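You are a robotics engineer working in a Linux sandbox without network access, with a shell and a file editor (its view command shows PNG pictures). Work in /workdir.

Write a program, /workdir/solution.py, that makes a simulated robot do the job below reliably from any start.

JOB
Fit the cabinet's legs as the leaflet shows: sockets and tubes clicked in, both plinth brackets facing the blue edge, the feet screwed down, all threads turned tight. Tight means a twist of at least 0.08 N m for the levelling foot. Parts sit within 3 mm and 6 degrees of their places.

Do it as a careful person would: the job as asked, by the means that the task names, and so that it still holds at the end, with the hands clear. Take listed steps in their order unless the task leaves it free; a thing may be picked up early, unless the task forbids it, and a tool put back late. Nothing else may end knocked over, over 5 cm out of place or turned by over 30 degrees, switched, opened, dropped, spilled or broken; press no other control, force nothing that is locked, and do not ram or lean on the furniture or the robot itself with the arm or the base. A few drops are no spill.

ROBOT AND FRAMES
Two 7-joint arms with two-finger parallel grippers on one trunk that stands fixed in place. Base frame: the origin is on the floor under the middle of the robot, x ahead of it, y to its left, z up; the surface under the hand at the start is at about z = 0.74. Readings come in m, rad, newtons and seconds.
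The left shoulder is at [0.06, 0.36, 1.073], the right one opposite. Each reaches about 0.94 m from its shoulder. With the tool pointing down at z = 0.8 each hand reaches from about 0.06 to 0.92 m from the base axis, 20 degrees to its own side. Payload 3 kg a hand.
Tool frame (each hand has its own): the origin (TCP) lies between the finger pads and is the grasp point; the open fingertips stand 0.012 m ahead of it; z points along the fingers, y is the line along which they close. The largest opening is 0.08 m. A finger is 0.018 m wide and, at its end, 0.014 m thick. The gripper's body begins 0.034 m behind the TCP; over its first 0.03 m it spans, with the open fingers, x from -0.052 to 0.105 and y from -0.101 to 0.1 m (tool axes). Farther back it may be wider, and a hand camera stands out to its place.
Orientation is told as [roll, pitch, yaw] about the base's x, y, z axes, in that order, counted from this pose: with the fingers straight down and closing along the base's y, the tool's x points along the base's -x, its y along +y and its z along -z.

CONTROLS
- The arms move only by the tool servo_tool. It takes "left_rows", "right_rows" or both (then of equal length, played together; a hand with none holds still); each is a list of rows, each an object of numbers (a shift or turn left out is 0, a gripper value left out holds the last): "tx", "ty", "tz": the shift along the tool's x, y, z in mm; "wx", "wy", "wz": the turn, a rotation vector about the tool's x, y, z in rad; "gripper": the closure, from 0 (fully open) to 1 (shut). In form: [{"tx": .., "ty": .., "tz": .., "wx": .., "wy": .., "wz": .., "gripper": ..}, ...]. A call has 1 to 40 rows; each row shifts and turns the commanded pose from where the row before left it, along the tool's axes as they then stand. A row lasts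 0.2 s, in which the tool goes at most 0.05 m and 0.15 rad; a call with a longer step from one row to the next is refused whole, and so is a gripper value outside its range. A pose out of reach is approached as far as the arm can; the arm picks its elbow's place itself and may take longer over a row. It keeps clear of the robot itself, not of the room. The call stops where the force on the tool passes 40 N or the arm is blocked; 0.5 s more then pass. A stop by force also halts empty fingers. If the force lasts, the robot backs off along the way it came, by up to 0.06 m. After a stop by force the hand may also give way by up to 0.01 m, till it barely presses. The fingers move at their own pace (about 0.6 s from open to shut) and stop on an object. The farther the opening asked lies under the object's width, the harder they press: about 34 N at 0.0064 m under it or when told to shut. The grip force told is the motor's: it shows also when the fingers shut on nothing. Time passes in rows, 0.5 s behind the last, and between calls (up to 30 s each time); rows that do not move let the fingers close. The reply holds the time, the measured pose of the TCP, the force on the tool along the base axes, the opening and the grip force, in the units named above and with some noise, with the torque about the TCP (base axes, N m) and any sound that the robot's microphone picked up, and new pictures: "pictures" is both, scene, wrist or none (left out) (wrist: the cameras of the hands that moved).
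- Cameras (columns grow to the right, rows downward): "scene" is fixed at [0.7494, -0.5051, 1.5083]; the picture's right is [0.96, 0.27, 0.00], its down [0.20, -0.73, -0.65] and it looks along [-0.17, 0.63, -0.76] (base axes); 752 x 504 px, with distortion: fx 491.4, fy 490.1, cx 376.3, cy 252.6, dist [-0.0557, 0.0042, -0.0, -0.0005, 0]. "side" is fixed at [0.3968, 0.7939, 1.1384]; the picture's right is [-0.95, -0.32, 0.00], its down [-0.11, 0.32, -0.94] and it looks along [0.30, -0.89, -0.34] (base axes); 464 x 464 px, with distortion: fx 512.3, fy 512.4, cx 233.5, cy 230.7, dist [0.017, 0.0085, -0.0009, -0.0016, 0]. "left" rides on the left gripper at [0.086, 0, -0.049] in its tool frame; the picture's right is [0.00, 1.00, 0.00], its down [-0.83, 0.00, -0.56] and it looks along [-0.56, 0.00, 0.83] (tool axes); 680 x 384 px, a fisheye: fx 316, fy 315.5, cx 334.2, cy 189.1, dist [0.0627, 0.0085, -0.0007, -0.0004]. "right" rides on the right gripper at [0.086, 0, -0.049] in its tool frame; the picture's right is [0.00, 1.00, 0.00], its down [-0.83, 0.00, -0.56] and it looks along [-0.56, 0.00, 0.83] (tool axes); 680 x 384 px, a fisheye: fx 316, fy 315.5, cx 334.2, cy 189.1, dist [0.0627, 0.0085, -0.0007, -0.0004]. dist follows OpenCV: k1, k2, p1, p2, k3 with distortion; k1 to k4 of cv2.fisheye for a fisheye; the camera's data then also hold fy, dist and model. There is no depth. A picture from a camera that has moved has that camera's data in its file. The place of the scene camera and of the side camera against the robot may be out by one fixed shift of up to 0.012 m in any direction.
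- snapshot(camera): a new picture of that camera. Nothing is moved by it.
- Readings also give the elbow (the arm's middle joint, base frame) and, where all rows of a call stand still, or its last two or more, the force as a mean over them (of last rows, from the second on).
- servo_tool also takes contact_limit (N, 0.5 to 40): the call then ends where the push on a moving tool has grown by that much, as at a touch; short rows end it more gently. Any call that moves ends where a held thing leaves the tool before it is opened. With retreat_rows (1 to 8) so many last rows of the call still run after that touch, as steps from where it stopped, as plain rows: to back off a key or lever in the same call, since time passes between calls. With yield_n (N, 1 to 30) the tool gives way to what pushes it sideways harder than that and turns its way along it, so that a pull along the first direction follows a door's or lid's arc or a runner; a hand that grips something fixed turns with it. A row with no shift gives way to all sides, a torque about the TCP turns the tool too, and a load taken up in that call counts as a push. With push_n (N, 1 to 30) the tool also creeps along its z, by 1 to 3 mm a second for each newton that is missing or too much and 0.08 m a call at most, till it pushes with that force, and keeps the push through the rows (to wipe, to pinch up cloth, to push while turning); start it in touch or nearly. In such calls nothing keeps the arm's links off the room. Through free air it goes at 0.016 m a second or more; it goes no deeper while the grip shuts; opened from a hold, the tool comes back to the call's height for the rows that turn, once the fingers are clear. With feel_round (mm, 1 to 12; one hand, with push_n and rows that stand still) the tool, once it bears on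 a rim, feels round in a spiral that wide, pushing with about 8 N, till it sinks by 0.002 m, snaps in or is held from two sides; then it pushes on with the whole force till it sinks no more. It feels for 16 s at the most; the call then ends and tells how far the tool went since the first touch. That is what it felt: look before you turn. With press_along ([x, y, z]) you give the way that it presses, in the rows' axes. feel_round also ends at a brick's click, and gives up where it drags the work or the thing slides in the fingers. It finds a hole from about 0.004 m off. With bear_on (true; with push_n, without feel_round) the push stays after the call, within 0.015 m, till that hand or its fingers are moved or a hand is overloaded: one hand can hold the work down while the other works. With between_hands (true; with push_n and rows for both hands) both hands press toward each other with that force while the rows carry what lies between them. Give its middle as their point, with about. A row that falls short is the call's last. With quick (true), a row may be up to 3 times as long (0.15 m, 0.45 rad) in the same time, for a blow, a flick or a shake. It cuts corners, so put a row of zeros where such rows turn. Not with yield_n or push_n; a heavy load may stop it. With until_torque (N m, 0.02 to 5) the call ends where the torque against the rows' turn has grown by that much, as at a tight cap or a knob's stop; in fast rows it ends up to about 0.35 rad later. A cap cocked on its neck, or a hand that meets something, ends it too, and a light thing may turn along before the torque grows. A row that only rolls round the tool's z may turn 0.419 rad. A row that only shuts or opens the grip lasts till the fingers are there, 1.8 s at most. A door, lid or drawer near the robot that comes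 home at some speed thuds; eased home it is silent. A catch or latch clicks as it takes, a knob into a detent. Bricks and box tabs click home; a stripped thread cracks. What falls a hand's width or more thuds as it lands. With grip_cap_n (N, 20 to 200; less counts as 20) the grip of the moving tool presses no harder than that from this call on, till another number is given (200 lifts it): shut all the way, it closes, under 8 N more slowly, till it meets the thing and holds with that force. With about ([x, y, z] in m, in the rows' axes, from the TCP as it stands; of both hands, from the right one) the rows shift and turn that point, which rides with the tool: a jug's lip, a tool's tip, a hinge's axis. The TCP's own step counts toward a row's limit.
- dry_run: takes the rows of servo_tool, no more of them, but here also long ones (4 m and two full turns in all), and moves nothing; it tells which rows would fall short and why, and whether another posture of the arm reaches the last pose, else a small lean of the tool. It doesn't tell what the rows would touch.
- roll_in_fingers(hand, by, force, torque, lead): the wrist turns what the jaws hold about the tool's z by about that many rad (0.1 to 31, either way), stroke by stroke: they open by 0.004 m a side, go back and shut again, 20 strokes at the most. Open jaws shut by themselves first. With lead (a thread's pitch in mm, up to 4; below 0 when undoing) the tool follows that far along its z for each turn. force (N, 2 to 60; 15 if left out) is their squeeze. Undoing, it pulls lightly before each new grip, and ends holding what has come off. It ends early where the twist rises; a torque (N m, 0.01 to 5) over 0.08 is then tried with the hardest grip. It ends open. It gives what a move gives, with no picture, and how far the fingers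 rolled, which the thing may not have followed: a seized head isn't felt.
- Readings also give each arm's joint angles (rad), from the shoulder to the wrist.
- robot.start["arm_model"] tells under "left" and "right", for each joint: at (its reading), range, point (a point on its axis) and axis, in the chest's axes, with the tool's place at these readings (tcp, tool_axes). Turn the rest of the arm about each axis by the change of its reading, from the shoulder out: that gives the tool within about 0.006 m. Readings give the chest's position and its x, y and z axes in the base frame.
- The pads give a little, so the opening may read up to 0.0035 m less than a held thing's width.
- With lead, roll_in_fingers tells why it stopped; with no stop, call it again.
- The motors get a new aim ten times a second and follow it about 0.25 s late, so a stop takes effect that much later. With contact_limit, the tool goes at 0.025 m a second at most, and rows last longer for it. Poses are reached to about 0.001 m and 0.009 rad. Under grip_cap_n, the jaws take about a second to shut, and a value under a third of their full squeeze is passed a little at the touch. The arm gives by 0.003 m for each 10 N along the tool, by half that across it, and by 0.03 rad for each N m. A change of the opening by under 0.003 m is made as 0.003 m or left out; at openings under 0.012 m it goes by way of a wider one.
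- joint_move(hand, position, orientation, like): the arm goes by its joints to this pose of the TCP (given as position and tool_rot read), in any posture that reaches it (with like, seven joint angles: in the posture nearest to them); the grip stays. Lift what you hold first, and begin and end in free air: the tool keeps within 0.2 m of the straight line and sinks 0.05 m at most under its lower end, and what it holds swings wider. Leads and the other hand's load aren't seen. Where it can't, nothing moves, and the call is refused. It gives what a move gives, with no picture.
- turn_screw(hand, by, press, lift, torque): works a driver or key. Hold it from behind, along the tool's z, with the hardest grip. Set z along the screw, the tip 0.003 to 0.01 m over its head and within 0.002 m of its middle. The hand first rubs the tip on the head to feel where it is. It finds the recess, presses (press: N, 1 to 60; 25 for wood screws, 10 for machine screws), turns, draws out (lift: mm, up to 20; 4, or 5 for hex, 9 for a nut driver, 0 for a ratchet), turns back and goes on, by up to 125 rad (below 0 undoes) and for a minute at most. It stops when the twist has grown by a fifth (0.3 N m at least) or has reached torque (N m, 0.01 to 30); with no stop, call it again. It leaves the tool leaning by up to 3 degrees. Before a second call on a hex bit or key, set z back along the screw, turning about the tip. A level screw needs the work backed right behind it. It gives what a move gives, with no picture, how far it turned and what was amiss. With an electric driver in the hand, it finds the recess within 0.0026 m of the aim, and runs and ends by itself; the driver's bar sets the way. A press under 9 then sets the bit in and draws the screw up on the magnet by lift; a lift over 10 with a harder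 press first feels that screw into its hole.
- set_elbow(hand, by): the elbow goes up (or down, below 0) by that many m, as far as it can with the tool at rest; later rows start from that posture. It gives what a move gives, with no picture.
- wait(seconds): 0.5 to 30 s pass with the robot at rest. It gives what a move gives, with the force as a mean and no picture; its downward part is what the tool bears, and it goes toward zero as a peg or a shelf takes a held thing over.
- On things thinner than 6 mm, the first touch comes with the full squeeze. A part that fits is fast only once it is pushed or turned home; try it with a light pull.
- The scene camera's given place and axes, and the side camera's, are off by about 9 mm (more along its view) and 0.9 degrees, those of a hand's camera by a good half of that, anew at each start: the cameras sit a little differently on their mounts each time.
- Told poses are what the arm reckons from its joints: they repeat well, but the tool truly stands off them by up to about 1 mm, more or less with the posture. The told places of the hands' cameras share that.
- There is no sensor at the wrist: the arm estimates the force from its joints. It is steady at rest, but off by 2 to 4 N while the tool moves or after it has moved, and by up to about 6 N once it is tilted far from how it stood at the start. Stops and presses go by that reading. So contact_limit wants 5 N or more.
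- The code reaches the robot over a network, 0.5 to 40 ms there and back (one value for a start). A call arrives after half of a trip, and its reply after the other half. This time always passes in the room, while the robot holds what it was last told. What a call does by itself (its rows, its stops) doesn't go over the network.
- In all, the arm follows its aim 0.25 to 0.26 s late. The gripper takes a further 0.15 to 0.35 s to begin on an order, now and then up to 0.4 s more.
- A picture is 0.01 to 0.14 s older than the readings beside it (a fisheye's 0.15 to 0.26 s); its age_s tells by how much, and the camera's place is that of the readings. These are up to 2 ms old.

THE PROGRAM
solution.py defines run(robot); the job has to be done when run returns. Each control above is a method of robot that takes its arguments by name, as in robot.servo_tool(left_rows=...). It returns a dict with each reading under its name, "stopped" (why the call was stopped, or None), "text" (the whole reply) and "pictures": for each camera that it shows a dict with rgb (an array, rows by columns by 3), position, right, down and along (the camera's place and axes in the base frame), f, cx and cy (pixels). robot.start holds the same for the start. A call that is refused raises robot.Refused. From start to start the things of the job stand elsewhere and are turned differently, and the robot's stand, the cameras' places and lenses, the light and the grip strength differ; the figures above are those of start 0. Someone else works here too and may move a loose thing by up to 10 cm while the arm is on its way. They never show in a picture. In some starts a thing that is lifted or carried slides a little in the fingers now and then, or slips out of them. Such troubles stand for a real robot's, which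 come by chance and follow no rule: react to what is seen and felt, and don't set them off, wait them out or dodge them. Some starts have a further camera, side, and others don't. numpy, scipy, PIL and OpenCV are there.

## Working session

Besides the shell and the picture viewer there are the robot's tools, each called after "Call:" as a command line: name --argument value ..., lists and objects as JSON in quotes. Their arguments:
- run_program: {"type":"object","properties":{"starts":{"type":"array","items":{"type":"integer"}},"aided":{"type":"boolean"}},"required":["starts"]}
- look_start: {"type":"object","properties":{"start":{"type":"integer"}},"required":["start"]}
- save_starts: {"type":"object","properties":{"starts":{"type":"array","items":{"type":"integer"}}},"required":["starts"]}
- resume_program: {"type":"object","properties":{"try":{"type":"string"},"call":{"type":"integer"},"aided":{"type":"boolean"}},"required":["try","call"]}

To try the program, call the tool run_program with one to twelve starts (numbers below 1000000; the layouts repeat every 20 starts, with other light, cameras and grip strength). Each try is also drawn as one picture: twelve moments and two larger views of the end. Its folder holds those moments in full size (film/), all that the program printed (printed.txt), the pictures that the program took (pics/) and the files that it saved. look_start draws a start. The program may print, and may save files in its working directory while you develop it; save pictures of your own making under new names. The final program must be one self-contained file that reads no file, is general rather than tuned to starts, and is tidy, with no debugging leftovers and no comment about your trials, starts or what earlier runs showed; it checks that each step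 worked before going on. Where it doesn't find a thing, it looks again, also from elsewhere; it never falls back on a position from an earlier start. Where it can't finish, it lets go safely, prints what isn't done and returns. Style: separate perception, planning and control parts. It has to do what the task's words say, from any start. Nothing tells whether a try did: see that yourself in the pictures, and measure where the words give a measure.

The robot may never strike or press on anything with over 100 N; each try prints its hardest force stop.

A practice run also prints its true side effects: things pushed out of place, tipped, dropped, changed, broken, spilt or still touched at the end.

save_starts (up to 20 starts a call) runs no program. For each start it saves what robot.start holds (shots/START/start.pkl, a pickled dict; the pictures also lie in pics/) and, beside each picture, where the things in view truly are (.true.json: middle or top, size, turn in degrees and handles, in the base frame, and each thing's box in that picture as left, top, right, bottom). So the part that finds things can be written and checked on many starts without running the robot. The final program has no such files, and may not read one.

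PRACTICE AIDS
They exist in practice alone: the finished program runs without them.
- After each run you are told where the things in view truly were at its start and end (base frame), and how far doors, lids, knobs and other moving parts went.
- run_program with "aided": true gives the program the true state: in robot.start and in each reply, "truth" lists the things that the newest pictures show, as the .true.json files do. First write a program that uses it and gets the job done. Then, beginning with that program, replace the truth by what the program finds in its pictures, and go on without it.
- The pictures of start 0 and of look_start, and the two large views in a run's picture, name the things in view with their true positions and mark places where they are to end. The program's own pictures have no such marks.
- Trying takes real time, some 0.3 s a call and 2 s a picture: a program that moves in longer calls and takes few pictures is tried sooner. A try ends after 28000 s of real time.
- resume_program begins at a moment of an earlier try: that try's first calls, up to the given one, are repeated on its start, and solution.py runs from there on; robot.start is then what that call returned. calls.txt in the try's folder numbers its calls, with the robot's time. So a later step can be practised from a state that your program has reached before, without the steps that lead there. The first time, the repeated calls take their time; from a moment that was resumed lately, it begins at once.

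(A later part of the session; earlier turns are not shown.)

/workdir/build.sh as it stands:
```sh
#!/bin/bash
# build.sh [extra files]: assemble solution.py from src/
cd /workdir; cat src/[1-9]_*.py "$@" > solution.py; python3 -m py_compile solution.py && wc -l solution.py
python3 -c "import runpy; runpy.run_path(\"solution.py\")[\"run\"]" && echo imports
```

```bash
cd /workdir && cat src/1_models.py
```

```text
"""Fits four legs (socket, tube, plinth bracket, levelling foot) to a cabinet's floor panel.

Sections: models, perception, planning, control, the job. Lengths are in m, angles in rad.
"""
from dataclasses import dataclass, field
from functools import cached_property, lru_cache
from itertools import combinations, islice, product, takewhile

import cv2
import numpy as np
from scipy import ndimage
from scipy.optimize import least_squares
from scipy.spatial.transform import Rotation

# ======================================================================================
# Models: poses, solids, the parts and the hand
# ======================================================================================

X, Y, Z = np.eye(3)
DOWN = np.diag([-1.0, 1.0, -1.0])  # tool axes with the fingers straight down


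class Setback(Exception):
    """A step did not go as planned; look again and try anew."""


class Impasse(Setback):
    """A setback that is not worth many more tries."""


def turn(vector):
    return Rotation.from_rotvec(vector).as_matrix()


def unit(v):
    return v / (np.linalg.norm(v, axis=-1, keepdims=True) + 1e-12)


def wrap(angle):
    return (angle + np.pi) % (2 * np.pi) - np.pi


def angles(step):
    """A full turn in steps of so many degrees."""
    return np.radians(np.arange(-180, 180, step))


def heading(v):
    return np.arctan2(v[1], v[0])


def apart(a, b):
    """Horizontal distance of two points."""
    return float(np.hypot(a[0] - b[0], a[1] - b[1]))


def swing(a, b):
    """The least rotation that takes direction a to direction b."""
    axis = np.cross(a, b)
    return turn(unit(axis) * np.arctan2(np.linalg.norm(axis), a @ b))


@dataclass(frozen=True, eq=False)
class Pose:
    p: np.ndarray
    R: np.ndarray = field(default_factory=lambda: np.eye(3))

    def __call__(self, points):
        return points @ self.R.T + self.p

    def __matmul__(self, other):
        return Pose(self(other.p), self.R @ other.R)

    def local(self, points):
        return (points - self.p) @ self.R

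    def inverse(self):
        return Pose(-self.p @ self.R, self.R.T)

    def shifted(self, by):
        return Pose(self.p + by, self.R)

    def at_height(self, z):
        return self.shifted((z - self.p[2]) * Z)

    def turned(self, rotation, about):
        return Pose(about + rotation @ (self.p - about), rotation @ self.R)

    def near(self, other, distance, angle):
        return (np.linalg.norm(self.p - other.p) < distance
                and np.trace(self.R.T @ other.R) > 1 + 2 * np.cos(angle))

    @property
    def axis(self):
        return self.R[:, 2]

    @property
    def tilt(self):
        return float(np.arccos(np.clip(self.R[2, 2], -1, 1)))


def slab_span(origin, rays, low, high):
    """Ray lengths at which rays enter and leave the space between two planes."""
    rays = np.where(np.abs(rays) < 1e-9, 1e-9, rays)
    a, b = (low - origin) / rays, (high - origin) / rays
    return np.minimum(a, b), np.maximum(a, b)


def pipe_span(origin, rays, radius):
    """Ray lengths at which rays enter and leave an endless cylinder about z."""
    a = (rays[:, :2] ** 2).sum(1) + 1e-12
    b = rays[:, :2] @ origin[:2] / a
    square = b * b - (origin[:2] @ origin[:2] - radius ** 2) / a
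    root = np.where(square > 0, np.sqrt(np.abs(square)), -np.inf)
    return -b - root, -b + root


@dataclass(frozen=True)
class Drum:
    """A cylinder about z, hollow if it has a bore."""
    low: float
    high: float
    radius: float
    bore: float = 0.0

    def cast(self, origin, rays):
        slab, pipe = slab_span(origin[2], rays[:, 2], self.low, self.high), pipe_span(origin, rays, self.radius)
        enter, leave = np.maximum(slab[0], pipe[0]), np.minimum(slab[1], pipe[1])
        if self.bore:
            hollow = pipe_span(origin, rays, self.bore)
            enter = np.where((hollow[0] < enter) & (enter < hollow[1]), hollow[1], enter)
        return np.where((enter <= leave) & (enter > 0), enter, np.inf)

    def distance(self, points):
        r = np.hypot(points[..., 0], points[..., 1])
        out = np.maximum(r - self.radius, self.bore - r) if self.bore else r - self.radius
        along = np.maximum(self.low - points[..., 2], points[..., 2] - self.high)
        return np.hypot(np.maximum(out, 0), np.maximum(along, 0)) + np.minimum(np.maximum(out, along), 0)

    def _round(self, radius, step):
        marks = np.linspace(0, 2 * np.pi, max(8, int(2 * np.pi * radius / step)), endpoint=False)
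        return np.stack([np.cos(marks), np.sin(marks), 0 * marks], 1)

    def edges(self, eye, step):
        """Points and tangents of the rims and of the side lines as seen from the eye."""
        for radius, z in product({self.radius, self.bore} - {0.0}, {self.low, self.high}):
            out = self._round(radius, min(step, radius / 5))
            yield radius * out + z * Z, np.cross(Z, out)
        heights = np.arange(self.low + step / 2, self.high, step)[:, None]
        spread = np.arccos(min(1.0, self.radius / (np.hypot(*eye[:2]) + 1e-9)))
        for angle in heading(eye) + np.array([-spread, spread]):
            yield self.radius * turn(angle * Z)[:, 0] + heights * Z, np.tile(Z, (len(heights), 1))

    def corners(self):
        return np.array(list(product(*[(-self.radius, self.radius)] * 2, (self.low, self.high))))

    def skin(self, step):
        heights = np.linspace(self.low, self.high, 2 + int((self.high - self.low) / step))
        return np.vstack([self.radius * self._round(self.radius, step) + z * Z for z in heights])


class Box:
    def __init__(self, x, y, z):
        self.low, self.high = np.sort([x, y, z], axis=1).T

    def cast(self, origin, rays):
        enter, leave = slab_span(origin, rays, self.low, self.high)
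        enter, leave = enter.max(1), leave.min(1)
        return np.where((enter <= leave) & (enter > 0), enter, np.inf)

    def distance(self, points):
        out = np.maximum(self.low - points, points - self.high)
        return np.linalg.norm(np.maximum(out, 0), axis=-1) + np.minimum(out.max(-1), 0)

    def edges(self, eye, step):
        for k in range(3):
            marks = np.arange(step / 2, self.high[k] - self.low[k], step)[:, None]
            for corner in self.corners():
                if corner[k] == self.low[k]:
                    yield corner + marks * np.eye(3)[k], np.tile(np.eye(3)[k], (len(marks), 1))

    def corners(self):
        return np.array(list(product(*zip(self.low, self.high))))

    def skin(self, step):
        grid = np.array(list(product(*[np.linspace(a, b, 2 + int((b - a) / step))
                                       for a, b in zip(self.low, self.high)])))
        return grid[self.distance(grid) > -1e-6]


@dataclass(frozen=True)
class Hold:
    """A place to grip a part, in its own frame, and the hand's turns there in degrees."""
    point: tuple
    width: float
    cost: float = 0.0
    depth: float = 0.003                        # how far ahead of the TCP that point lies
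    rolls: tuple = (0,)                         # about the part's axis
    skews: tuple = tuple(range(-180, 180, 15))  # of the fingers from that axis
    twists: tuple = (0,)                        # about the fingers, so that they shut aslant


@dataclass(frozen=True, eq=False)
class Shape:
    """A kind of thing. Its origin is the middle of its lower end as fitted, z its axis."""
    name: str
    solids: tuple
    length: float = 0.0
    seat: float = 0.0      # height of the origin over the panel when fitted
    mouth: float = 0.0     # height over the panel of the rim that it has to pass
    entry: float = 0.0     # how far past that rim it is led before it may be let go
    holds: tuple = ()
    rests: tuple = ()      # each a turn in which it rests on a flat top, then turns from which it falls to that
    pale: bool = False     # light grey, else dark grey
    round: bool = True
    ends_alike: bool = False

    def cast(self, origin, rays):
        return np.min([solid.cast(origin, rays) for solid in self.solids], axis=0)

    def distance(self, points):
        return np.min([solid.distance(points) for solid in self.solids], axis=0)

    @cached_property
    def skin(self):
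        return np.vstack([solid.skin(0.008) for solid in self.solids])

    @cached_property
    def corners(self):
        return np.vstack([solid.corners() for solid in self.solids])


def tipped(axis, *degrees):
    return tuple(turn(np.radians(angle) * axis) for angle in degrees)


def shallow_holds(width, *heights):
    """Holds with the very fingertips on a round part that lies in a groove."""
    return tuple(Hold((0, 0, z), width, 1.0, 0.009, skews=(-120, -105, -90, -75, -60, 60, 75, 90, 105, 120))
                 for z in heights)


def wall_holds():
    """Holds on the bracket's ring with one finger inside it, which suit any turn of the hand."""
    walls = [(angle, 0.0171, 0.0066) for angle in range(60, 301, 15)] + [(0, 0.0191, 0.0106)]
    return tuple(Hold(tuple(turn(np.radians(angle) * Z) @ (radius, 0, height)), width, 0.6, 0.010,
                      (angle - 90, angle + 90), (skew,))
                 for height, skew in ((0.010, 0), (0.006, 180)) for angle, radius, width in walls)


HOLE = Shape("hole", (Drum(-0.0001, 0.0, 0.0075),))
SOCKET = Shape("socket", (Drum(0.0, 0.012, 0.007), Drum(0.012, 0.017, 0.029), Drum(0.017, 0.047, 0.020, 0.0162)),
               length=0.047, seat=-0.012, mouth=0.0, entry=0.003,
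               rests=(tipped(Y, 29, 45), tipped(Y, 107, 90, 120)),
               holds=(Hold((0, 0, 0.032), 0.040),
                      Hold((0, 0, 0.0145), 0.058, 0.4),
                      Hold((0.019, 0, 0.0295), 0.035, 2.0, skews=(75, 90), twists=(-90, 90)),
                      *shallow_holds(0.040, 0.036)))
TUBE = Shape("tube", (Drum(0.0, 0.100, 0.016, 0.0113),),
             length=0.100, seat=0.005, mouth=0.035, entry=0.007, ends_alike=True,
             rests=(tipped(Y, 0), tipped(Y, 90, 75, 105)),
             holds=(Hold((0, 0, 0.076), 0.032),
                    Hold((0, 0, 0.090), 0.032, 0.4),
                    Hold((0, 0, 0.050), 0.032, 0.4),
                    *(Hold((0, 0, z), 0.032, 2.0, skews=(-90, 90), twists=(-35, -20, 20, 35)) for z in (0.05, 0.08)),
                    *shallow_holds(0.032, 0.06, 0.08, 0.093)))
BRACKET = Shape("bracket", (Drum(0.0, 0.016, 0.0204, 0.0165), Box((0.0195, 0.0244), (-0.022, 0.022), (0.0, 0.024))),
                length=0.024, seat=0.035, mouth=0.105, entry=0.010, pale=True, round=False,
                rests=(tipped(Y, 0, -20, 20, -45, 40) + tipped(X, -20, 20, -45, 45), tipped(Y, 90, 75, 110, 125),
                       tipped(Y, 191, 180), tipped(X, 90), tipped(X, -90)),
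                holds=(Hold((0, 0, 0.010), 0.041, 0.0, 0.010, (0, 180)),
                       Hold((0, 0, 0.010), 0.041, 0.3, 0.010, (-15, 15, 165, 195), (0,)),
                       Hold((0.002, 0, 0.010), 0.045, 0.4, 0.008, (-90, 90)),
                       Hold((0.022, 0, 0.015), 0.044, 0.8, 0.007, (0, 180)),
                       Hold((-0.015, 0, 0.008), 0.016, 2.0, rolls=(120, 150, 180, 210, 240), skews=(90,),
                            twists=(-90, 90)),
                       *wall_holds()))
FOOT = Shape("foot", (Drum(0.002, 0.035, 0.0106), Drum(0.035, 0.0635, 0.0161), Drum(0.0635, 0.074, 0.0281),
                      Drum(0.074, 0.076, 0.0268)),
             length=0.076, seat=0.0712, mouth=0.105, entry=0.010,
             rests=(tipped(Y, 75, 60, 90, 105), tipped(Y, 180)),
             holds=(Hold((0, 0, 0.069), 0.056, 0.0, 0.001),
                    Hold((0, 0, 0.046), 0.032, 0.4),
                    Hold((0, 0, 0.020), 0.021, 0.8),
                    Hold((0.028, 0, 0.0698), 0.0125, 2.0, skews=(90,), twists=(-90, 90)),
                    *shallow_holds(0.032, 0.046)))
KIT = {SOCKET: 4, TUBE: 4, BRACKET: 2, FOOT: 4}  # in the leaflet's order

# The panel's origin is the middle of its top; its x axis points to the blue edge.
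PANEL_HALF = np.array([0.14, 0.15])
HOLES = np.array([[x, y, 0.0] for x in (0.09, -0.09) for y in (0.10, -0.10)])
PANEL_THICKNESS = 0.018
TRIM = Shape("trim", (*(Box((x, x), (-0.15, 0.15), (-PANEL_THICKNESS, 0)) for x in (-0.14, 0.14)),
                      *(Box((-0.14, 0.14), (y, y), (-PANEL_THICKNESS, 0)) for y in (-0.15, 0.15)),
                      Box((0.12, 0.14), (-0.15, 0.15), (0, 0))))  # the panel's sides and its blue edge
CLEATS_HALF = ((0.084, 0.163), (0.153, 0.09))  # of the pairs of strips that hem the panel in
STAND_TOPS = {SOCKET: -0.004, FOOT: 0.004}      # over the panel's top
PEG = Shape("wood", (Drum(-0.02, 0.015, 0.0105),))
TABLE_TOP = 0.74
THREAD_PITCH_MM = 4.0
THREAD_LENGTH = 0.012

WIDEST = 0.08
FINGER_WIDTH = 0.020
WRIST_RADIUS = 0.065
PALM = (Box((-0.033, 0.033), (-0.103, 0.103), (-0.11, -0.034)),
        Box((-0.055, 0.0), (-0.02, 0.02), (-0.085, -0.041)),
        Box((0.0, 0.108), (-0.018, 0.018), (-0.10, -0.045)),
        Box((-0.05, 0.05), (-0.10, 0.10), (-0.16, -0.11)),
        Box((-0.05, 0.05), (-0.05, 0.05), (-0.27, -0.16)))


def fingers(gap):
    """The fingers' boxes in the tool frame at this opening."""
    steps = ((0.0, 0.014, -0.004, 0.012), (0.005, 0.022, -0.016, -0.004), (0.010, 0.027, -0.034, -0.016))
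    return tuple(Box((-FINGER_WIDTH / 2, FINGER_WIDTH / 2),
                     (side * (gap / 2 + inner), side * (gap / 2 + outer)), (back, front))
                 for side in (-1, 1) for inner, outer, back, front in steps)


@dataclass(eq=False)
class Part:
    shape: Shape
    pose: Pose
    tried: list = field(default_factory=list)  # tool poses in which a hand has gone for it

    @property
    def middle(self):
        return self.pose(self.shape.length / 2 * Z)

    @property
    def points(self):
        return self.pose(self.shape.skin)

    @property
    def upright(self):
        return self.pose.tilt < 0.01

    def cast(self, eye, rays):
        return self.shape.cast(self.pose.local(eye), rays @ self.pose.R)

    def distance(self, points):
        return self.shape.distance(self.pose.local(points))

    def at(self, pose):
        return Part(self.shape, pose)

    def same(self, other):
        return other is not None and other.shape is self.shape and np.linalg.norm(other.middle - self.middle) < 0.012
```

```bash
cd /workdir && cat src/2_perception.py src/3_search.py
```

```text
# ======================================================================================
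# Perception: the hand cameras, the panel and the poses of parts
# ======================================================================================

class View:
    """A hand camera's picture with its lens, its pose and the fingers that show in it."""

    def __init__(self, picture, tool, gap, correction):
        u, _, vt = np.linalg.svd(np.array([picture[k] for k in ("right", "down", "along")], float).T)
        self.told = Pose(np.array(picture["position"], float), u @ vt)
        self.pose = self.told @ correction
        self.tool = tool
        self.fingers = Part(Shape("fingers", fingers(gap - 0.004) + fingers(gap + 0.004)), tool)
        self.focal = np.array([picture["f"], picture.get("fy", picture["f"])])
        self.centre = np.array([picture["cx"], picture["cy"]])
        self.bend = [float(k) for k in picture["dist"][:4]]
        self.raw = np.asarray(picture["rgb"])[..., :3]
        self.size = np.array(self.raw.shape[1::-1])

    def shift(self, by):
        self.told, self.pose, self.tool = (pose.shifted(by) for pose in (self.told, self.pose, self.tool))
        self.fingers.pose = self.tool

    def _stretch(self, angle):
        k, square = self.bend, angle * angle
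        return 1 + square * (k[0] + square * (k[1] + square * (k[2] + square * k[3])))

    def project(self, points, pose=None):
        q = (pose or self.pose).local(points)
        off = np.sqrt(q[..., 0] ** 2 + q[..., 1] ** 2) + 1e-9
        angle = np.minimum(np.arctan2(off, q[..., 2]), 1.6)
        return q[..., :2] * (angle * self._stretch(angle) / off)[..., None] * self.focal + self.centre

    def rays(self, pixels):
        flat = (pixels - self.centre) / self.focal
        off = np.linalg.norm(flat, axis=-1, keepdims=True) + 1e-9
        angle = off
        for _ in range(6):
            angle = off / self._stretch(angle)
        return np.concatenate([flat / off * np.sin(angle), np.cos(angle)], -1) @ self.pose.R.T

    def on_level(self, pixels, z):
        rays = self.rays(pixels)
        return self.pose.p + rays * ((z - self.pose.p[2]) / np.minimum(rays[..., 2:], -1e-3))

    def shows(self, pixels, border=3):
        return ((pixels >= border) & (pixels < self.size - border - 1)).all(-1)

    def cover(self, parts, grow=0):
        """Mask of the pixels that these parts take up."""
        mask = np.zeros(self.raw.shape[:2], np.uint8)
        for part in parts:
            for solid in part.shape.solids:
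                pixels = self.project(part.pose(solid.skin(0.012)))
                if self.shows(pixels).any():
                    cv2.fillConvexPoly(mask, cv2.convexHull(np.round(pixels).astype(np.int32)), 1)
        return cv2.dilate(mask, np.ones((2 * grow + 1,) * 2, np.uint8)) > 0

    @cached_property
    def rgb(self):
        """The picture, lightly smoothed, with white at about 1."""
        smooth = cv2.GaussianBlur(self.raw.astype(np.float32), (0, 0), 0.7)
        return smooth / max(float(np.percentile(smooth[..., 1], 97)), 60.0)

    def channel(self, shape):
        """The colour in which a shape stands out best against wood."""
        return self.rgb[..., 2] if shape.pale else 0.7 * self.rgb[..., 0] + 0.3 * self.rgb[..., 1]


def sample(image, pixels):
    return ndimage.map_coordinates(image, [pixels[..., 1], pixels[..., 0]], order=1, mode="nearest")


def ramp(value, zero, one):
    return np.clip((value - zero) / (one - zero), 0, 1)


# ---- the panel and the cameras' mounts ----

def dark_spots(view):
    """Middles of the small dark spots that have white all round."""
    light = view.rgb.min(2)
    around = cv2.morphologyEx(light, cv2.MORPH_CLOSE, np.ones((41, 41), np.uint8))
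    depth = ramp(light / (around + 1e-3), 0.8, 0.55)
    labels, _ = ndimage.label((depth > 0.5) & (around > 0.55))
    spots = []
    for index, (rows, cols) in enumerate(ndimage.find_objects(labels), 1):
        if min(rows.start, cols.start) < 8 or max(rows.stop - rows.start, cols.stop - cols.start) > 40:
            continue
        patch = slice(rows.start - 8, rows.stop + 8), slice(cols.start - 8, cols.stop + 8)
        away = ndimage.distance_transform_edt(labels[patch] != index)
        rim = (light[patch] / around[patch])[(away > 4) & (away < 8)]
        if (away == 0).sum() >= 12 and rim.size and rim.min() > 0.78:
            row, col = ndimage.center_of_mass(depth[patch] * (away < 3))
            spots.append((patch[1].start + col, patch[0].start + row))
    return np.array(spots).reshape(-1, 2)


def blue_edge_score(view, panel):
    """How blue the panel's +x edge would be in this view."""
    strip = np.array([[[x, y, 0.0] for x in np.arange(0.115, 0.155, 0.003)] for y in np.linspace(-0.1, 0.1, 9)])
    pixels = view.project(panel(strip))
    blue = sample(view.rgb[..., 2] - view.rgb[..., 0], pixels) * view.shows(pixels)
    return float(np.median(blue.max(1)))


def find_panel(view):
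    """The panel's pose from its four holes and its blue edge, or None."""
    spots = dark_spots(view)
    rough = view.on_level(spots, TABLE_TOP + 2 * PANEL_THICKNESS)
    near = [i for i in range(len(spots)) if apart(rough[i], view.pose.p) < 0.7][:16]
    best, least = None, 1.5
    for four in map(list, combinations(near, 4)):
        middle = rough[four].mean(0)
        if np.abs(np.linalg.norm(rough[four] - middle, axis=1) / np.linalg.norm(HOLES[0]) - 1).max() > 0.25:
            continue
        for corner in rough[four]:
            guess = Pose(middle, turn((heading(corner - middle) - heading(HOLES[0])) * Z))
            seen = spots[four][np.linalg.norm(guess(HOLES)[:, None] - rough[four], axis=2).argmin(1)]
            fit = least_squares(lambda v: (view.project(Pose(v[:3], turn(v[3] * Z))(HOLES)) - seen).ravel(),
                                np.r_[middle, heading(guess.R[:, 0])], x_scale=0.01)
            panel, error = Pose(fit.x[:3], turn(fit.x[3] * Z)), np.sqrt(np.mean(fit.fun ** 2))
            if error < least and blue_edge_score(view, panel) > 0.12:
                best, least = panel, error
    return best


def calibrate(views, panel):
    """Fit a camera's error on its mount and the panel's pose to the holes in several views."""
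    spots = [dark_spots(view) for view in views]

    def unpack(v):
        return Pose(v[:3], turn(v[3:6])), Pose(panel.p + v[6:9], turn(v[9] * Z) @ panel.R)

    def misses(v):
        correction, moved = unpack(v)
        return np.reshape([min(seen - pixel, key=np.linalg.norm) for view, seen in zip(views, spots) if len(seen)
                           for pixel in view.project(moved(HOLES), view.told @ correction)], (-1, 2))

    spread = np.array([0.006] * 3 + [0.01] * 3 + [0.03] * 3 + [0.1])
    v = np.zeros(10)
    for gate in (35, 6, 2.5):
        used = np.linalg.norm(misses(v), axis=1) < gate
        v = least_squares(lambda v: np.r_[misses(v)[used].ravel(), 0.4 * v / spread],
                          v, x_scale=spread, loss="soft_l1", f_scale=gate / 4).x
    if used.sum() < 12:
        raise Setback("too few holes seen to calibrate the camera")
    correction, panel = unpack(v)
    for view in views:
        view.pose = view.told @ correction
    return correction, panel


# ---- fitting a shape's edges to pictures ----

def contour(part, view, others):
    """The edges of a part that should show in a view.

    Gives their points (part's frame), their pixels, their normals in the picture and the
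    sign of the step in brightness along each normal (0 where it may be either).
    """
    eye = view.pose.p
    step = 4 * np.linalg.norm(part.middle - eye) / view.focal[0]
    lines = [line for solid in part.shape.solids for line in solid.edges(part.pose.local(eye), step)]
    points, tangents = (np.vstack(column) for column in zip(*lines))
    pixels = view.project(part.pose(points))
    along = unit(view.project(part.pose(points + 1e-4 * tangents)) - pixels)
    normals = along[:, ::-1] * (1, -1)
    depth = np.linalg.norm(part.pose(points) - eye, axis=1)
    others = [o for o in others + [view.fingers] if o is not part]
    keep, hits, shades = view.shows(pixels, 6), [], []
    for side in (-1, 1):
        rays = view.rays(pixels + 0.25 * side * normals)
        hit = part.cast(eye, rays)
        upward = part.distance(eye + rays * np.minimum(hit, 9)[:, None] + 1e-5 * Z) / 1e-5
        hits.append(hit)
        shades.append(np.where(hit < 9, np.clip(upward, 0, 1), 0.5 if part.shape.pale else 2.0))
    contrast = shades[1] - shades[0]
    keep &= (np.abs(np.minimum(*hits) - depth) < 0.006) & (np.abs(contrast) > 0.45)
    outline = np.maximum(*hits) > 9
    unsure = np.maximum(*shades) < 0.7
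    for side, hit in zip((-1, 1), hits):
        rays = view.rays(pixels[keep] + 3 * side * normals[keep])
        blocked = np.zeros(len(rays), bool)
        for other in others:
            reach = other.cast(eye, rays)
            blocked |= reach < depth[keep] - 0.005
            unsure[keep] |= (reach < 9) & (other.shape.name != "wood")
            if other.shape.length and other.shape.pale == part.shape.pale or other is view.fingers:
                blocked |= (reach < 9) & (hit[keep] > 9)
        keep[keep] = ~blocked
    signs = np.sign(contrast) * ~(part.shape.pale & outline & unsure)
    return points[keep], pixels[keep], normals[keep], signs[keep], outline[keep]


def nearest_edges(image, pixels, normals, signs, window):
    """For each pixel, the offset along its normal of the best edge, and that edge's strength."""
    offsets = np.arange(-window - 1, window + 1.01, 0.5)
    lines = pixels[:, None] + offsets[:, None] * normals[:, None]
    sideways = (normals[:, ::-1] * (1, -1))[:, None]
    profile = sum(sample(image, lines + k * sideways) for k in (-1, 0, 1)) / 3
    slope = profile[:, 2:] - profile[:, :-2]
    slope = np.where(signs[:, None] == 0, np.abs(slope), slope * signs[:, None])
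    before, at, after = slope[:, :-2], slope[:, 1:-1], slope[:, 2:]
    strength = np.where((at >= before) & (at > after), at / (profile[:, 2:-2] + 0.15), 0)
    best = (np.sqrt(np.maximum(strength, 0)) * np.exp(-0.5 * (offsets[2:-2] / window) ** 2)).argmax(1)
    pick = np.arange(len(pixels)), best
    nudge = 0.25 * (before[pick] - after[pick]) / np.minimum(before[pick] - 2 * at[pick] + after[pick], -1e-6)
    return offsets[2:-2][best] + np.clip(nudge, -0.25, 0.25), strength[pick]


def refine(part, views, others, spread, axes=np.eye(3), pivot=None, windows=(6, 3, 2)):
    """Move a part so that its edges meet those in the pictures.

    spread tells how far it may be off along and about the axes. Gives the pose and the
    share of its outline that the pictures bear out.
    """
    if not views:
        return part.pose, 0.0
    spread, pivot = np.array(spread, float), part.middle if pivot is None else pivot
    others = [other for other in others if other is not part]
    images = [view.channel(part.shape) for view in views]

    def moved(v):
        rotation = turn(axes @ (v * spread)[3:])
        if part.shape.round:
            rotation = swing(part.pose.axis, rotation @ part.pose.axis)
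        return part.pose.turned(rotation, pivot).shifted(axes @ (v * spread)[:3])

    def misfit(v):
        pose = moved(v)
        return np.concatenate([((view.project(pose(points)) - found) * normals).sum(1)
                               for view, points, found, normals in marks])

    v = np.zeros(6)
    for window in windows:
        marks, strengths, counts = [], [], []
        for view, image in zip(views, images):
            points, pixels, normals, signs, outline = contour(part.at(moved(v)), view, others)
            offsets, strength = nearest_edges(image, pixels, normals, signs, window)
            marks.append((view, points, pixels + offsets[:, None] * normals, normals))
            strengths.append(strength)
            counts.append(outline | part.shape.pale)
        strength, counts = np.concatenate(strengths), np.concatenate(counts)
        trust = ramp(strength, 0.02, 0.12)
        if (trust > 0).sum() < 12:
            return part.pose, 0.0
        for _ in range(3):
            error = misfit(v)
            slopes = np.stack([(misfit(v + 1e-3 * d) - error) / 1e-3 for d in np.eye(6)], 1)
            weighted = slopes.T * (trust / (1 + (3 * error / window) ** 2))
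            v = v - np.linalg.solve(weighted @ slopes + np.eye(6), weighted @ error + v)
    met = (np.abs(misfit(v)) < 1.3) & (strength > 0.03)
    return moved(v), float(met[counts].sum() / max(counts.sum(), 20))


# ---- searching for parts ----

def evidence(view, pale):
    """Per pixel, from 0 to 1, how much it looks like a dark part, or like a pale part's lit edge."""
    red, green, blue = np.moveaxis(cv2.GaussianBlur(view.rgb, (0, 0), 0.8), 2, 0)
    warmth = np.log((red + 0.03) / (blue + 0.03))
    middling = (green > 0.3) & (green < 0.85)
    warmth -= np.percentile(warmth[middling], 75) if middling.any() else 0.6
    if pale:
        rise = blue - cv2.erode(blue, np.ones((7, 7), np.uint8))
        return ramp(warmth, -0.17, -0.30) * ramp(green, 0.42, 0.55) * ramp(rise, 0.06, 0.16)
    limit = np.interp(green, (0.05, 0.1, 0.2, 0.3, 0.52, 0.62), (0.5, 0.15, -0.08, -0.25, -0.36, -0.9))
    return ramp(limit - warmth, -0.06, 0.06) * ramp(warmth, -1.0, -0.8)


class Volume:
    """A grid round a place: how well all views agree that each cell holds an unknown part."""
    CELL = 0.003

    def __init__(self, views, known, centre, pale):
        self.low = np.array([centre[0] - 0.25, centre[1] - 0.25, TABLE_TOP - 0.015])
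        size = np.ceil(np.array([0.5, 0.5, 0.24]) / self.CELL).astype(int)
        cells = self.low + self.CELL * np.moveaxis(np.indices(size), 0, -1).reshape(size[0], -1, 3)
        total, seen = np.full(cells.shape[:2], 0.2, np.float32), np.ones(cells.shape[:2], np.float32)
        for view in views:
            free = (~view.cover(known + [view.fingers], 5 if pale else 2)).astype(np.float32)
            layers = np.dstack([evidence(view, pale).astype(np.float32) * free, free])
            looked = cv2.remap(layers, view.project(cells).astype(np.float32), None, cv2.INTER_LINEAR)
            total += looked[..., 0]
            seen += looked[..., 1]
        self.sharp = ((total / np.maximum(seen, 3.5)) ** 2).reshape(size)
        self.soft = ndimage.gaussian_filter(self.sharp, 0.004 / self.CELL)

    def at(self, points, sharp):
        index = np.round((points - self.low) / self.CELL).astype(int)
        flat = np.ravel_multi_index(np.moveaxis(index, -1, 0), self.sharp.shape, mode="clip")
        return (self.sharp if sharp else self.soft).ravel()[flat]

    def lumps(self, most):
        """Middles of part-sized lumps, the clearest first."""
        coarse, cell = self.soft[::2, ::2, ::2], 2 * self.CELL
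        lump = ndimage.gaussian_filter(coarse, 0.010 / cell) - ndimage.gaussian_filter(coarse, 0.025 / cell)
        lump[..., :4] = 0
        peaks = np.argwhere((lump == ndimage.maximum_filter(lump, 7)) & (lump > 0.01))
        return self.low + cell * peaks[np.argsort(-lump[tuple(peaks.T)])[:most]]


def probes(shape):
    """Points about the shape's middle where a volume should be full, and where it should be empty."""
    chance = np.random.default_rng(0)
    if shape.pale:
        full = np.vstack([points for solid in shape.solids for points, _ in solid.edges(Z, 0.004)])
        around = full + 0.008 * unit(chance.normal(size=full.shape))
    else:
        full = shape.skin[np.abs(shape.distance(shape.skin)) < 1e-4]
        full = full - 0.002 * unit(full * (1, 1, 0))
        around = np.vstack([full + 0.010 * unit(full * (1, 1, 0)), full + 0.008 * Z, full - 0.008 * Z])
    around = around[shape.distance(around) > 0.005]
    return [chance.permutation(points)[:count] - shape.length / 2 * Z for points, count in ((full, 110), (around, 60))]


def swarm(shape, volume, centre, axis, play):
    """The pose near a place, with its axis within play of the given one, that best fills the volume."""
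    chance, (full, empty) = np.random.default_rng(1), probes(shape)
    count, kept = (2400, 60) if shape.pale else (600, 30)

    def jolt(size):
        return turn(chance.normal(size=(count, 3)) * size)

    middles = centre + chance.uniform(-0.03, 0.03, (count, 3))
    turns = jolt(play) @ swing(Z, axis) @ turn(chance.uniform(-np.pi, np.pi, (count, 1)) * Z)
    for stage, stride in enumerate(0.009 * 0.72 ** np.arange(8)):
        arms = [points @ turns.transpose(0, 2, 1) for points in (full, empty)]
        filled, beside = (volume.at(middles[:, None] + arm, stage > 3) for arm in arms)
        heights = arms[0][..., 2] - arms[0][..., 2].min(1, keepdims=True)
        weights = (heights > 0.012) + 1e-3 if shape.pale else np.ones_like(heights)
        scores = (filled * weights).sum(1) / weights.sum(1) - 0.6 * beside.mean(1)
        scores[middles[:, 2] + arms[0][..., 2].min(1) < TABLE_TOP - 0.008] = -1
        order = np.argsort(-scores)[:kept]
        best = Pose(middles[order[0]], turns[order[0]]) @ Pose(-shape.length / 2 * Z), scores[order[0]]
        parents = np.resize(order, count)
        middles = middles[parents] + chance.normal(size=(count, 3)) * stride
        turns = jolt(stride * 40 * np.array([play > 0, play > 0, 1])) @ turns[parents]
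    return best


def best_fit(fits):
    return max(fits, key=lambda fit: fit[1], default=(None, 0.0))


def follow_up(guess, views, others, fallen):
    """The part that a rough guess leads to and the share of its outline borne out, less a little if it may tilt."""
    pose, support = refine(guess, views, others, [0.01] * 3 + [0.2 * fallen] * 2 + [0.2], windows=(8, 5, 3, 2))
    return guess.at(pose), support - 0.05 * fallen


def look_for(shape, volume, centre, views, others, fallen):
    """The best fit of a shape to a lump, standing or in any pose."""
    axes = [unit(np.array(v, float)) for v in product((-1, 0, 1), repeat=3) if sum(map(abs, v)) in (1, 3)]
    guesses = [swarm(shape, volume, centre, axis, 0.35 * fallen) for axis in (axes if fallen else [Z])]
    guesses.sort(key=lambda guess: -guess[1])
    return best_fit(follow_up(Part(shape, pose), views, others, fallen) for pose, score in guesses[:5] if score > 0.05)


def find_in_hand(held, view, others):
    """The pose of a held part, which may have slid between the pads or swung about them."""
    tool = view.tool
    axes = swing(tool.axis, np.copysign(1, held.pose.axis @ tool.axis) * held.pose.axis) @ tool.R

    def tried(slide, swung, play, windows):
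        guess = held.pose.turned(turn(swung * tool.R[:, 1]), tool.p).shifted(-slide * Z)
        return refine(held.at(guess), [view], others, (0.004, 0.0007, 0.004, 0.005, play, 0.1), axes, tool.p, windows)

    def showing(pose):
        return len(contour(held.at(pose), view, others)[0])

    steady = tried(0, 0, 0.005, (8, 5, 3, 2))
    if steady[1] > 0.92:
        return steady
    fits = [tried(slide, swung, 0.08, (12, 6, 3, 2))
            for slide, swung in product((0, 0.006, 0.012), (0, -0.15, 0.15, -0.35, 0.35))]
    # A short outline is easily borne out, so a pose that hides most of the part is the last resort.
    least = 0.7 * showing(held.pose) * (steady[1] > 0.4)
    slid = best_fit(fit for fit in fits if showing(fit[0]) >= least)
    return slid if slid[1] > steady[1] + 0.08 else steady


def find_on_leg(part, seat, views, others):
    """The pose of a part that stands on a leg, anywhere between its seat and the leg's mouth."""
    shape, axes = part.shape, swing(part.pose.axis, Z) @ part.pose.R

    def tried(rise, yaw):
        guess = part.at(Pose(seat + rise * Z, turn(yaw * Z) @ axes))
        return refine(guess, views, others, (0.002, 0.002, 0.004, 0, 0, 0.1), windows=(10, 5, 3, 2))

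    fit = best_fit(tried(rise, 0) for rise in np.arange(0, shape.mouth - shape.seat, 0.006))
    return fit if shape.round or fit[1] > 0.8 else best_fit([fit] + [tried(0, yaw) for yaw in angles(20)])


def carried(points, things, gap):
    """Whether one of the things comes this close to the points."""
    return any(thing.distance(points).min() < gap for thing in things if thing.shape.name != "leaflet")


def plausible(points, parts, furniture):
    """Whether a part could take up these points: close to something that carries it, and not inside anything."""
    gaps = [thing.distance(points) + (0.004 if thing in furniture else -0.002) for thing in parts + furniture]
    return carried(points, parts + furniture, 0.025) and np.mean(np.min(gaps, axis=0) < 0) < 0.4


def find_parts(views, known, furniture, wanted, places, fallen, hunches=(), least=0.52, within=0.4):
    """Parts near some places beyond the known ones, standing or also fallen.

    wanted counts the missing ones. The hunches are tried even where no lump shows.
    """
    found = []

    def accepted(fits, least):
        parts = []
        for part, support in sorted(fits, key=lambda fit: -fit[1]):
            if (support > least and sum(other.shape is part.shape for other in parts) < wanted[part.shape]
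                    and plausible(part.points, known + found + parts, furniture)):
                parts.append(part)
        return parts

    for pale in (False, True):
        shapes, fits = [shape for shape, count in wanted.items() if count > 0 and shape.pale == pale], []
        others = known + found + furniture
        trim = [Part(TRIM, thing.pose) for thing in furniture if pale and thing.shape.name == "panel"]
        for place in places if shapes else ():
            volume = Volume(views, known + found + trim, place, pale)
            lumps = [lump for lump in volume.lumps(40) if apart(lump, place) < within
                     and all(thing.distance(lump) > -0.01 for thing in furniture)
                     and carried(lump, others, 0.04 if pale else 0.11)]
            for rank, lump in enumerate(lumps[:20]):
                sure = accepted(fits, 0.8)
                if len(sure) == sum(wanted[shape] for shape in shapes):
                    break
                if any(part.distance(lump) < 0.01 or np.linalg.norm(part.middle - lump) < 0.02 for part in sure):
                    continue
                standing = [look_for(shape, volume, lump, views, others, False) for shape in shapes]
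                fits += standing
                if fallen and (0 if rank < 4 else 0.55) <= best_fit(standing)[1] < 0.92:
                    fits += [look_for(shape, volume, lump, views, others, True) for shape in shapes]
        followed = [follow_up(hunch, views, others, not hunch.upright) for hunch in hunches if hunch.shape in shapes]
        found += accepted(fits + [fit for fit in followed if fit[1] > 0.6], least)
    return found
```

```bash
cd /workdir && cat src/5_control.py; ./build.sh; awk 'length>120' solution.py; grep -n -i -E "debug|trial|start [0-9]|truth|open\(|pickle|TODO" solution.py
```

```text
# ======================================================================================
# Control: one arm's moves, grips and pictures
# ======================================================================================

class Arm:
    """One arm. Its poses are the told ones plus an offset, which makes both arms agree."""

    def __init__(self, robot, side):
        self.robot, self.side = robot, side
        model = robot.start["arm_model"][side]
        joints = np.array(model["point"]) + robot.start["chest position"]
        self.shoulder = joints[0]
        self.upper, self.fore = np.linalg.norm(joints[3] - joints[0]), np.linalg.norm(joints[5] - joints[3])
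        self.span = self.upper + self.fore - 0.012
        self.crook = np.arccos(abs(unit(joints[5] - joints[3]) @ model["axis"][4]))
        self.first_joints = [float(angle) for angle in model["at"]]
        sense = -np.sign(np.dot(model["axis"][6], model["tool_axes"][2]))
        self.yaw_middle = sense * np.mean(model["range"][6])
        self.yaw_play = np.ptp(model["range"][6]) / 2 - 0.25
        self.offset = np.zeros(3)
        self.correction = Pose(np.zeros(3))
        self.clicks = 0  # of parts going home, less those of parts popping out
        self.holding = False
        self._read(robot.start)
        self.first_view = self._view(robot.start)
        self.camera = self.pose.inverse() @ self.first_view.told

    def _read(self, reply):
        turned = Rotation.from_euler("xyz", reply[f"{self.side}_tool_rot"]).as_matrix()
        self.pose = Pose(np.array(reply[f"{self.side}_position"]) + self.offset, turned @ DOWN)
        self.gap, self.squeeze = reply[f"{self.side}_finger_gap"], reply[f"{self.side}_finger_force"]
        self.joints = reply[f"{self.side}_joint angles"]
        heard = str(reply.get("heard"))
        self.clicks += heard.count("snap") + heard.count("click") - heard.count("pop")
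        return reply

    def _view(self, reply):
        picture = dict(reply["pictures"][self.side])
        picture["position"] = np.array(picture["position"]) + self.offset
        return View(picture, self.pose, self.gap, self.correction)

    def set_offset(self, offset):
        self.pose = self.pose.shifted(offset - self.offset)
        self.offset = offset

    # ---- what the arm can do ----

    @property
    def twisted(self):
        """Whether the upper arm has wandered far round from its first posture, which costs reach."""
        return abs(self.joints[2] - self.first_joints[2]) > 1.2

    def bearing(self, point):
        return heading(point - self.shoulder)

    def facing(self, point):
        """The pose with the fingers straight down at a point and the camera toward the shoulder."""
        return Pose(point, turn(self.bearing(point) * Z) @ DOWN)

    def sighting(self, point, swerve, slant, distance):
        """The pose in which the camera sees a point, above the fingers, along a line so turned and so slanted."""
        about = turn((0.5 * self.bearing(point) + swerve) * Z)
        axes = about @ turn((0.47 - slant) * Y) @ DOWN
        eye = point + distance * about @ (-np.sin(slant), 0, np.cos(slant))
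        return Pose(eye - axes @ self.camera.p, axes)

    def yaw(self, tool):
        """The hand's turn about the vertical, counted on through the last joint's range."""
        middle = self.bearing(tool.p) + self.yaw_middle
        return middle + wrap(heading((swing(tool.axis, -Z) @ tool.R @ DOWN)[:, 0]) - middle)

    def may_reach(self, tool):
        """Whether the arm takes this pose with its elbow up and its wrist bent the usual way."""
        out = wrist(tool, self.shoulder) - self.shoulder
        length = np.linalg.norm(out)
        if not 0.25 < length < self.span:
            return False
        slope = (np.arcsin(out[2] / length) - self.crook
                 - np.arccos((self.fore ** 2 + length ** 2 - self.upper ** 2) / (2 * self.fore * length)))
        under = np.sin(slope) * unit(out * (1, 1, 0)) - np.cos(slope) * Z
        return tool.axis @ under > 0.08 and abs(self.yaw(tool) - self.bearing(tool.p) - self.yaw_middle) < self.yaw_play

    def strain(self, tool):
        """A small cost for a hand that is turned far or stretched far."""
        stretch = np.linalg.norm(wrist(tool, self.shoulder) - self.shoulder) / self.span
        return 0.05 * (self.yaw(tool) - self.bearing(tool.p)) ** 2 + 0.3 * stretch ** 8

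    def between(self, start, end, step=0.04, twist=0.14):
        """Poses from start to end, turning the way round that the last joint allows."""
        yaws = self.yaw(start), self.yaw(end)
        leans = [Rotation.from_matrix(swing(-Z, pose.axis)).as_rotvec() for pose in (start, end)]
        angle = abs(yaws[1] - yaws[0]) + np.linalg.norm(leans[1] - leans[0])
        count = int(np.ceil(max(np.linalg.norm(end.p - start.p) / step, angle / twist, 1)))
        return [Pose((1 - s) * start.p + s * end.p,
                     turn((1 - s) * leans[0] + s * leans[1]) @ turn(((1 - s) * yaws[0] + s * yaws[1]) * Z) @ DOWN)
                for s in np.linspace(0, 1, count + 1)]

    def _rows(self, stretches, step, twist=0.14):
        """Rows through each stretch of poses, with a rest after each so that no corner is cut."""
        rows, last = [], self.pose
        for stretch in stretches:
            for goal in stretch:
                for pose in self.between(last, goal, step * 1.001, twist * 1.02)[1:]:
                    change = last.inverse() @ pose
                    values = np.r_[change.p * 1000, Rotation.from_matrix(change.R).as_rotvec()]
                    if np.abs(values).max() > 1e-6:
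                        rows.append(dict(zip(("tx", "ty", "tz", "wx", "wy", "wz"), map(float, values))))
                    last = pose
            if rows and rows[-1]:
                rows.append({})
        return rows or [{}]

    def reaches(self, poses):
        """Ask the robot whether it gets through these poses."""
        rows = self._rows([poses], 0.5, 1.0)
        try:
            return "every row is in reach" in self.robot.dry_run(**{f"{self.side}_rows": rows})["text"]
        except self.robot.Refused:
            return False

    # ---- moving ----

    def _call(self, control, **arguments):
        try:
            reply = self._read(control(**arguments))
        except self.robot.Refused as refusal:
            raise Setback(f"a move was refused: {refusal}") from refusal
        if "left the tool" in str(reply["stopped"]):
            self.holding = False
            raise Setback("the part slipped out of the fingers")
        return reply

    def _servo(self, rows, **options):
        return self._call(self.robot.servo_tool, **{f"{self.side}_rows": rows}, **options)

    def travel(self, stretches, step=0.04, gap=None, look=False):
        """Move through free air; with look, come to rest and give the camera's view.

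        The fingers go to the gap once the first of several stretches has taken them clear.
        """
        rows = self._rows(stretches, step) + [{}] * look
        if gap is not None:
            clear = len(self._rows(stretches[:-1][:1], step)) - 1
            rows[clear] = dict(rows[clear], gripper=1 - gap / WIDEST)
        for first in range(0, len(rows), 40):
            last = first + 40 >= len(rows)
            reply = self._servo(rows[first:first + 40], **({"pictures": "wrist"} if look and last else {}))
            if reply["stopped"]:
                raise Setback(f"the {self.side} arm was stopped on its way")
        if not self.pose.near(stretches[-1][-1], 0.012, 0.08):
            raise Setback(f"the {self.side} arm fell short of its goal")
        return self._view(reply) if look else None

    def unwind(self, goal):
        """Go to a pose by the joints, into the posture nearest to the first one."""
        orientation = Rotation.from_matrix(goal.R @ DOWN).as_euler("xyz")
        self._call(self.robot.joint_move, hand=self.side, position=(goal.p - self.offset).tolist(),
                   orientation=orientation.tolist(), like=self.first_joints)

    def go(self, goal, step=0.04, **options):
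        return self.travel([[goal]], step, **options)

    def settle_at(self, goal, step=0.015):
        """Go to a pose and take out what is left of the error."""
        self.go(goal, step)
        for _ in range(2):
            if apart(self.pose.p, goal.p) > 0.0006:
                self.go(goal)

    def creep(self, goal, limit=8, step=0.005):
        """Go slowly, ending at a touch; tells whether the way was free."""
        rows = self._rows([[goal]], step)
        return not any(self._servo(rows[first:first + 40], contact_limit=limit)["stopped"]
                       for first in range(0, len(rows), 40))

    def set_gap(self, gap):
        self._servo([{"gripper": 1 - gap / WIDEST}])
        self.holding = False

    def close_on(self, grasp):
        """Shut the fingers, and again where a stop by force has halted them."""
        for _ in range(3):
            if not self._servo([{"gripper": 1.0}])["stopped"]:
                break
        self.check_hold(grasp)

    def check_hold(self, grasp):
        self.holding = self.squeeze > 8 and max(grasp.least - 0.007, 0.0015) < self.gap < grasp.width + 0.005
        if not self.holding:
            raise Setback(f"no hold: the fingers press with {self.squeeze:.0f} N, {self.gap * 1000:.0f} mm apart")

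    def _down(self):
        return [float(v) for v in self.pose.R.T @ -Z]

    def feel_in(self):
        """Lower the held part lightly, feeling round for the opening if it lands on the rim."""
        self._servo([{}] * 3, push_n=8, feel_round=4, press_along=self._down())

    def push(self, force):
        """Press straight down; gives the height that the TCP got to.

        It eases off slowly, since a sudden release lets the part spring out again.
        """
        if force <= 30:
            self._servo([{}] * 10, push_n=force, yield_n=3)
        else:
            self.creep(self.pose.shifted(-0.04 * Z), force)
        height = self.pose.p[2]
        self._servo(self._rows([[self.pose.shifted(0.026 * Z)]], 0.001))
        return height

    def screw(self, angle, torque):
        """Roll the foot in the fingers; tells whether it ended at that torque."""
        reply = self._call(self.robot.roll_in_fingers, hand=self.side, by=angle, force=15, torque=torque,
                           lead=THREAD_PITCH_MM)
        return "rose to the torque" in reply["text"]
2003 solution.py
imports
```

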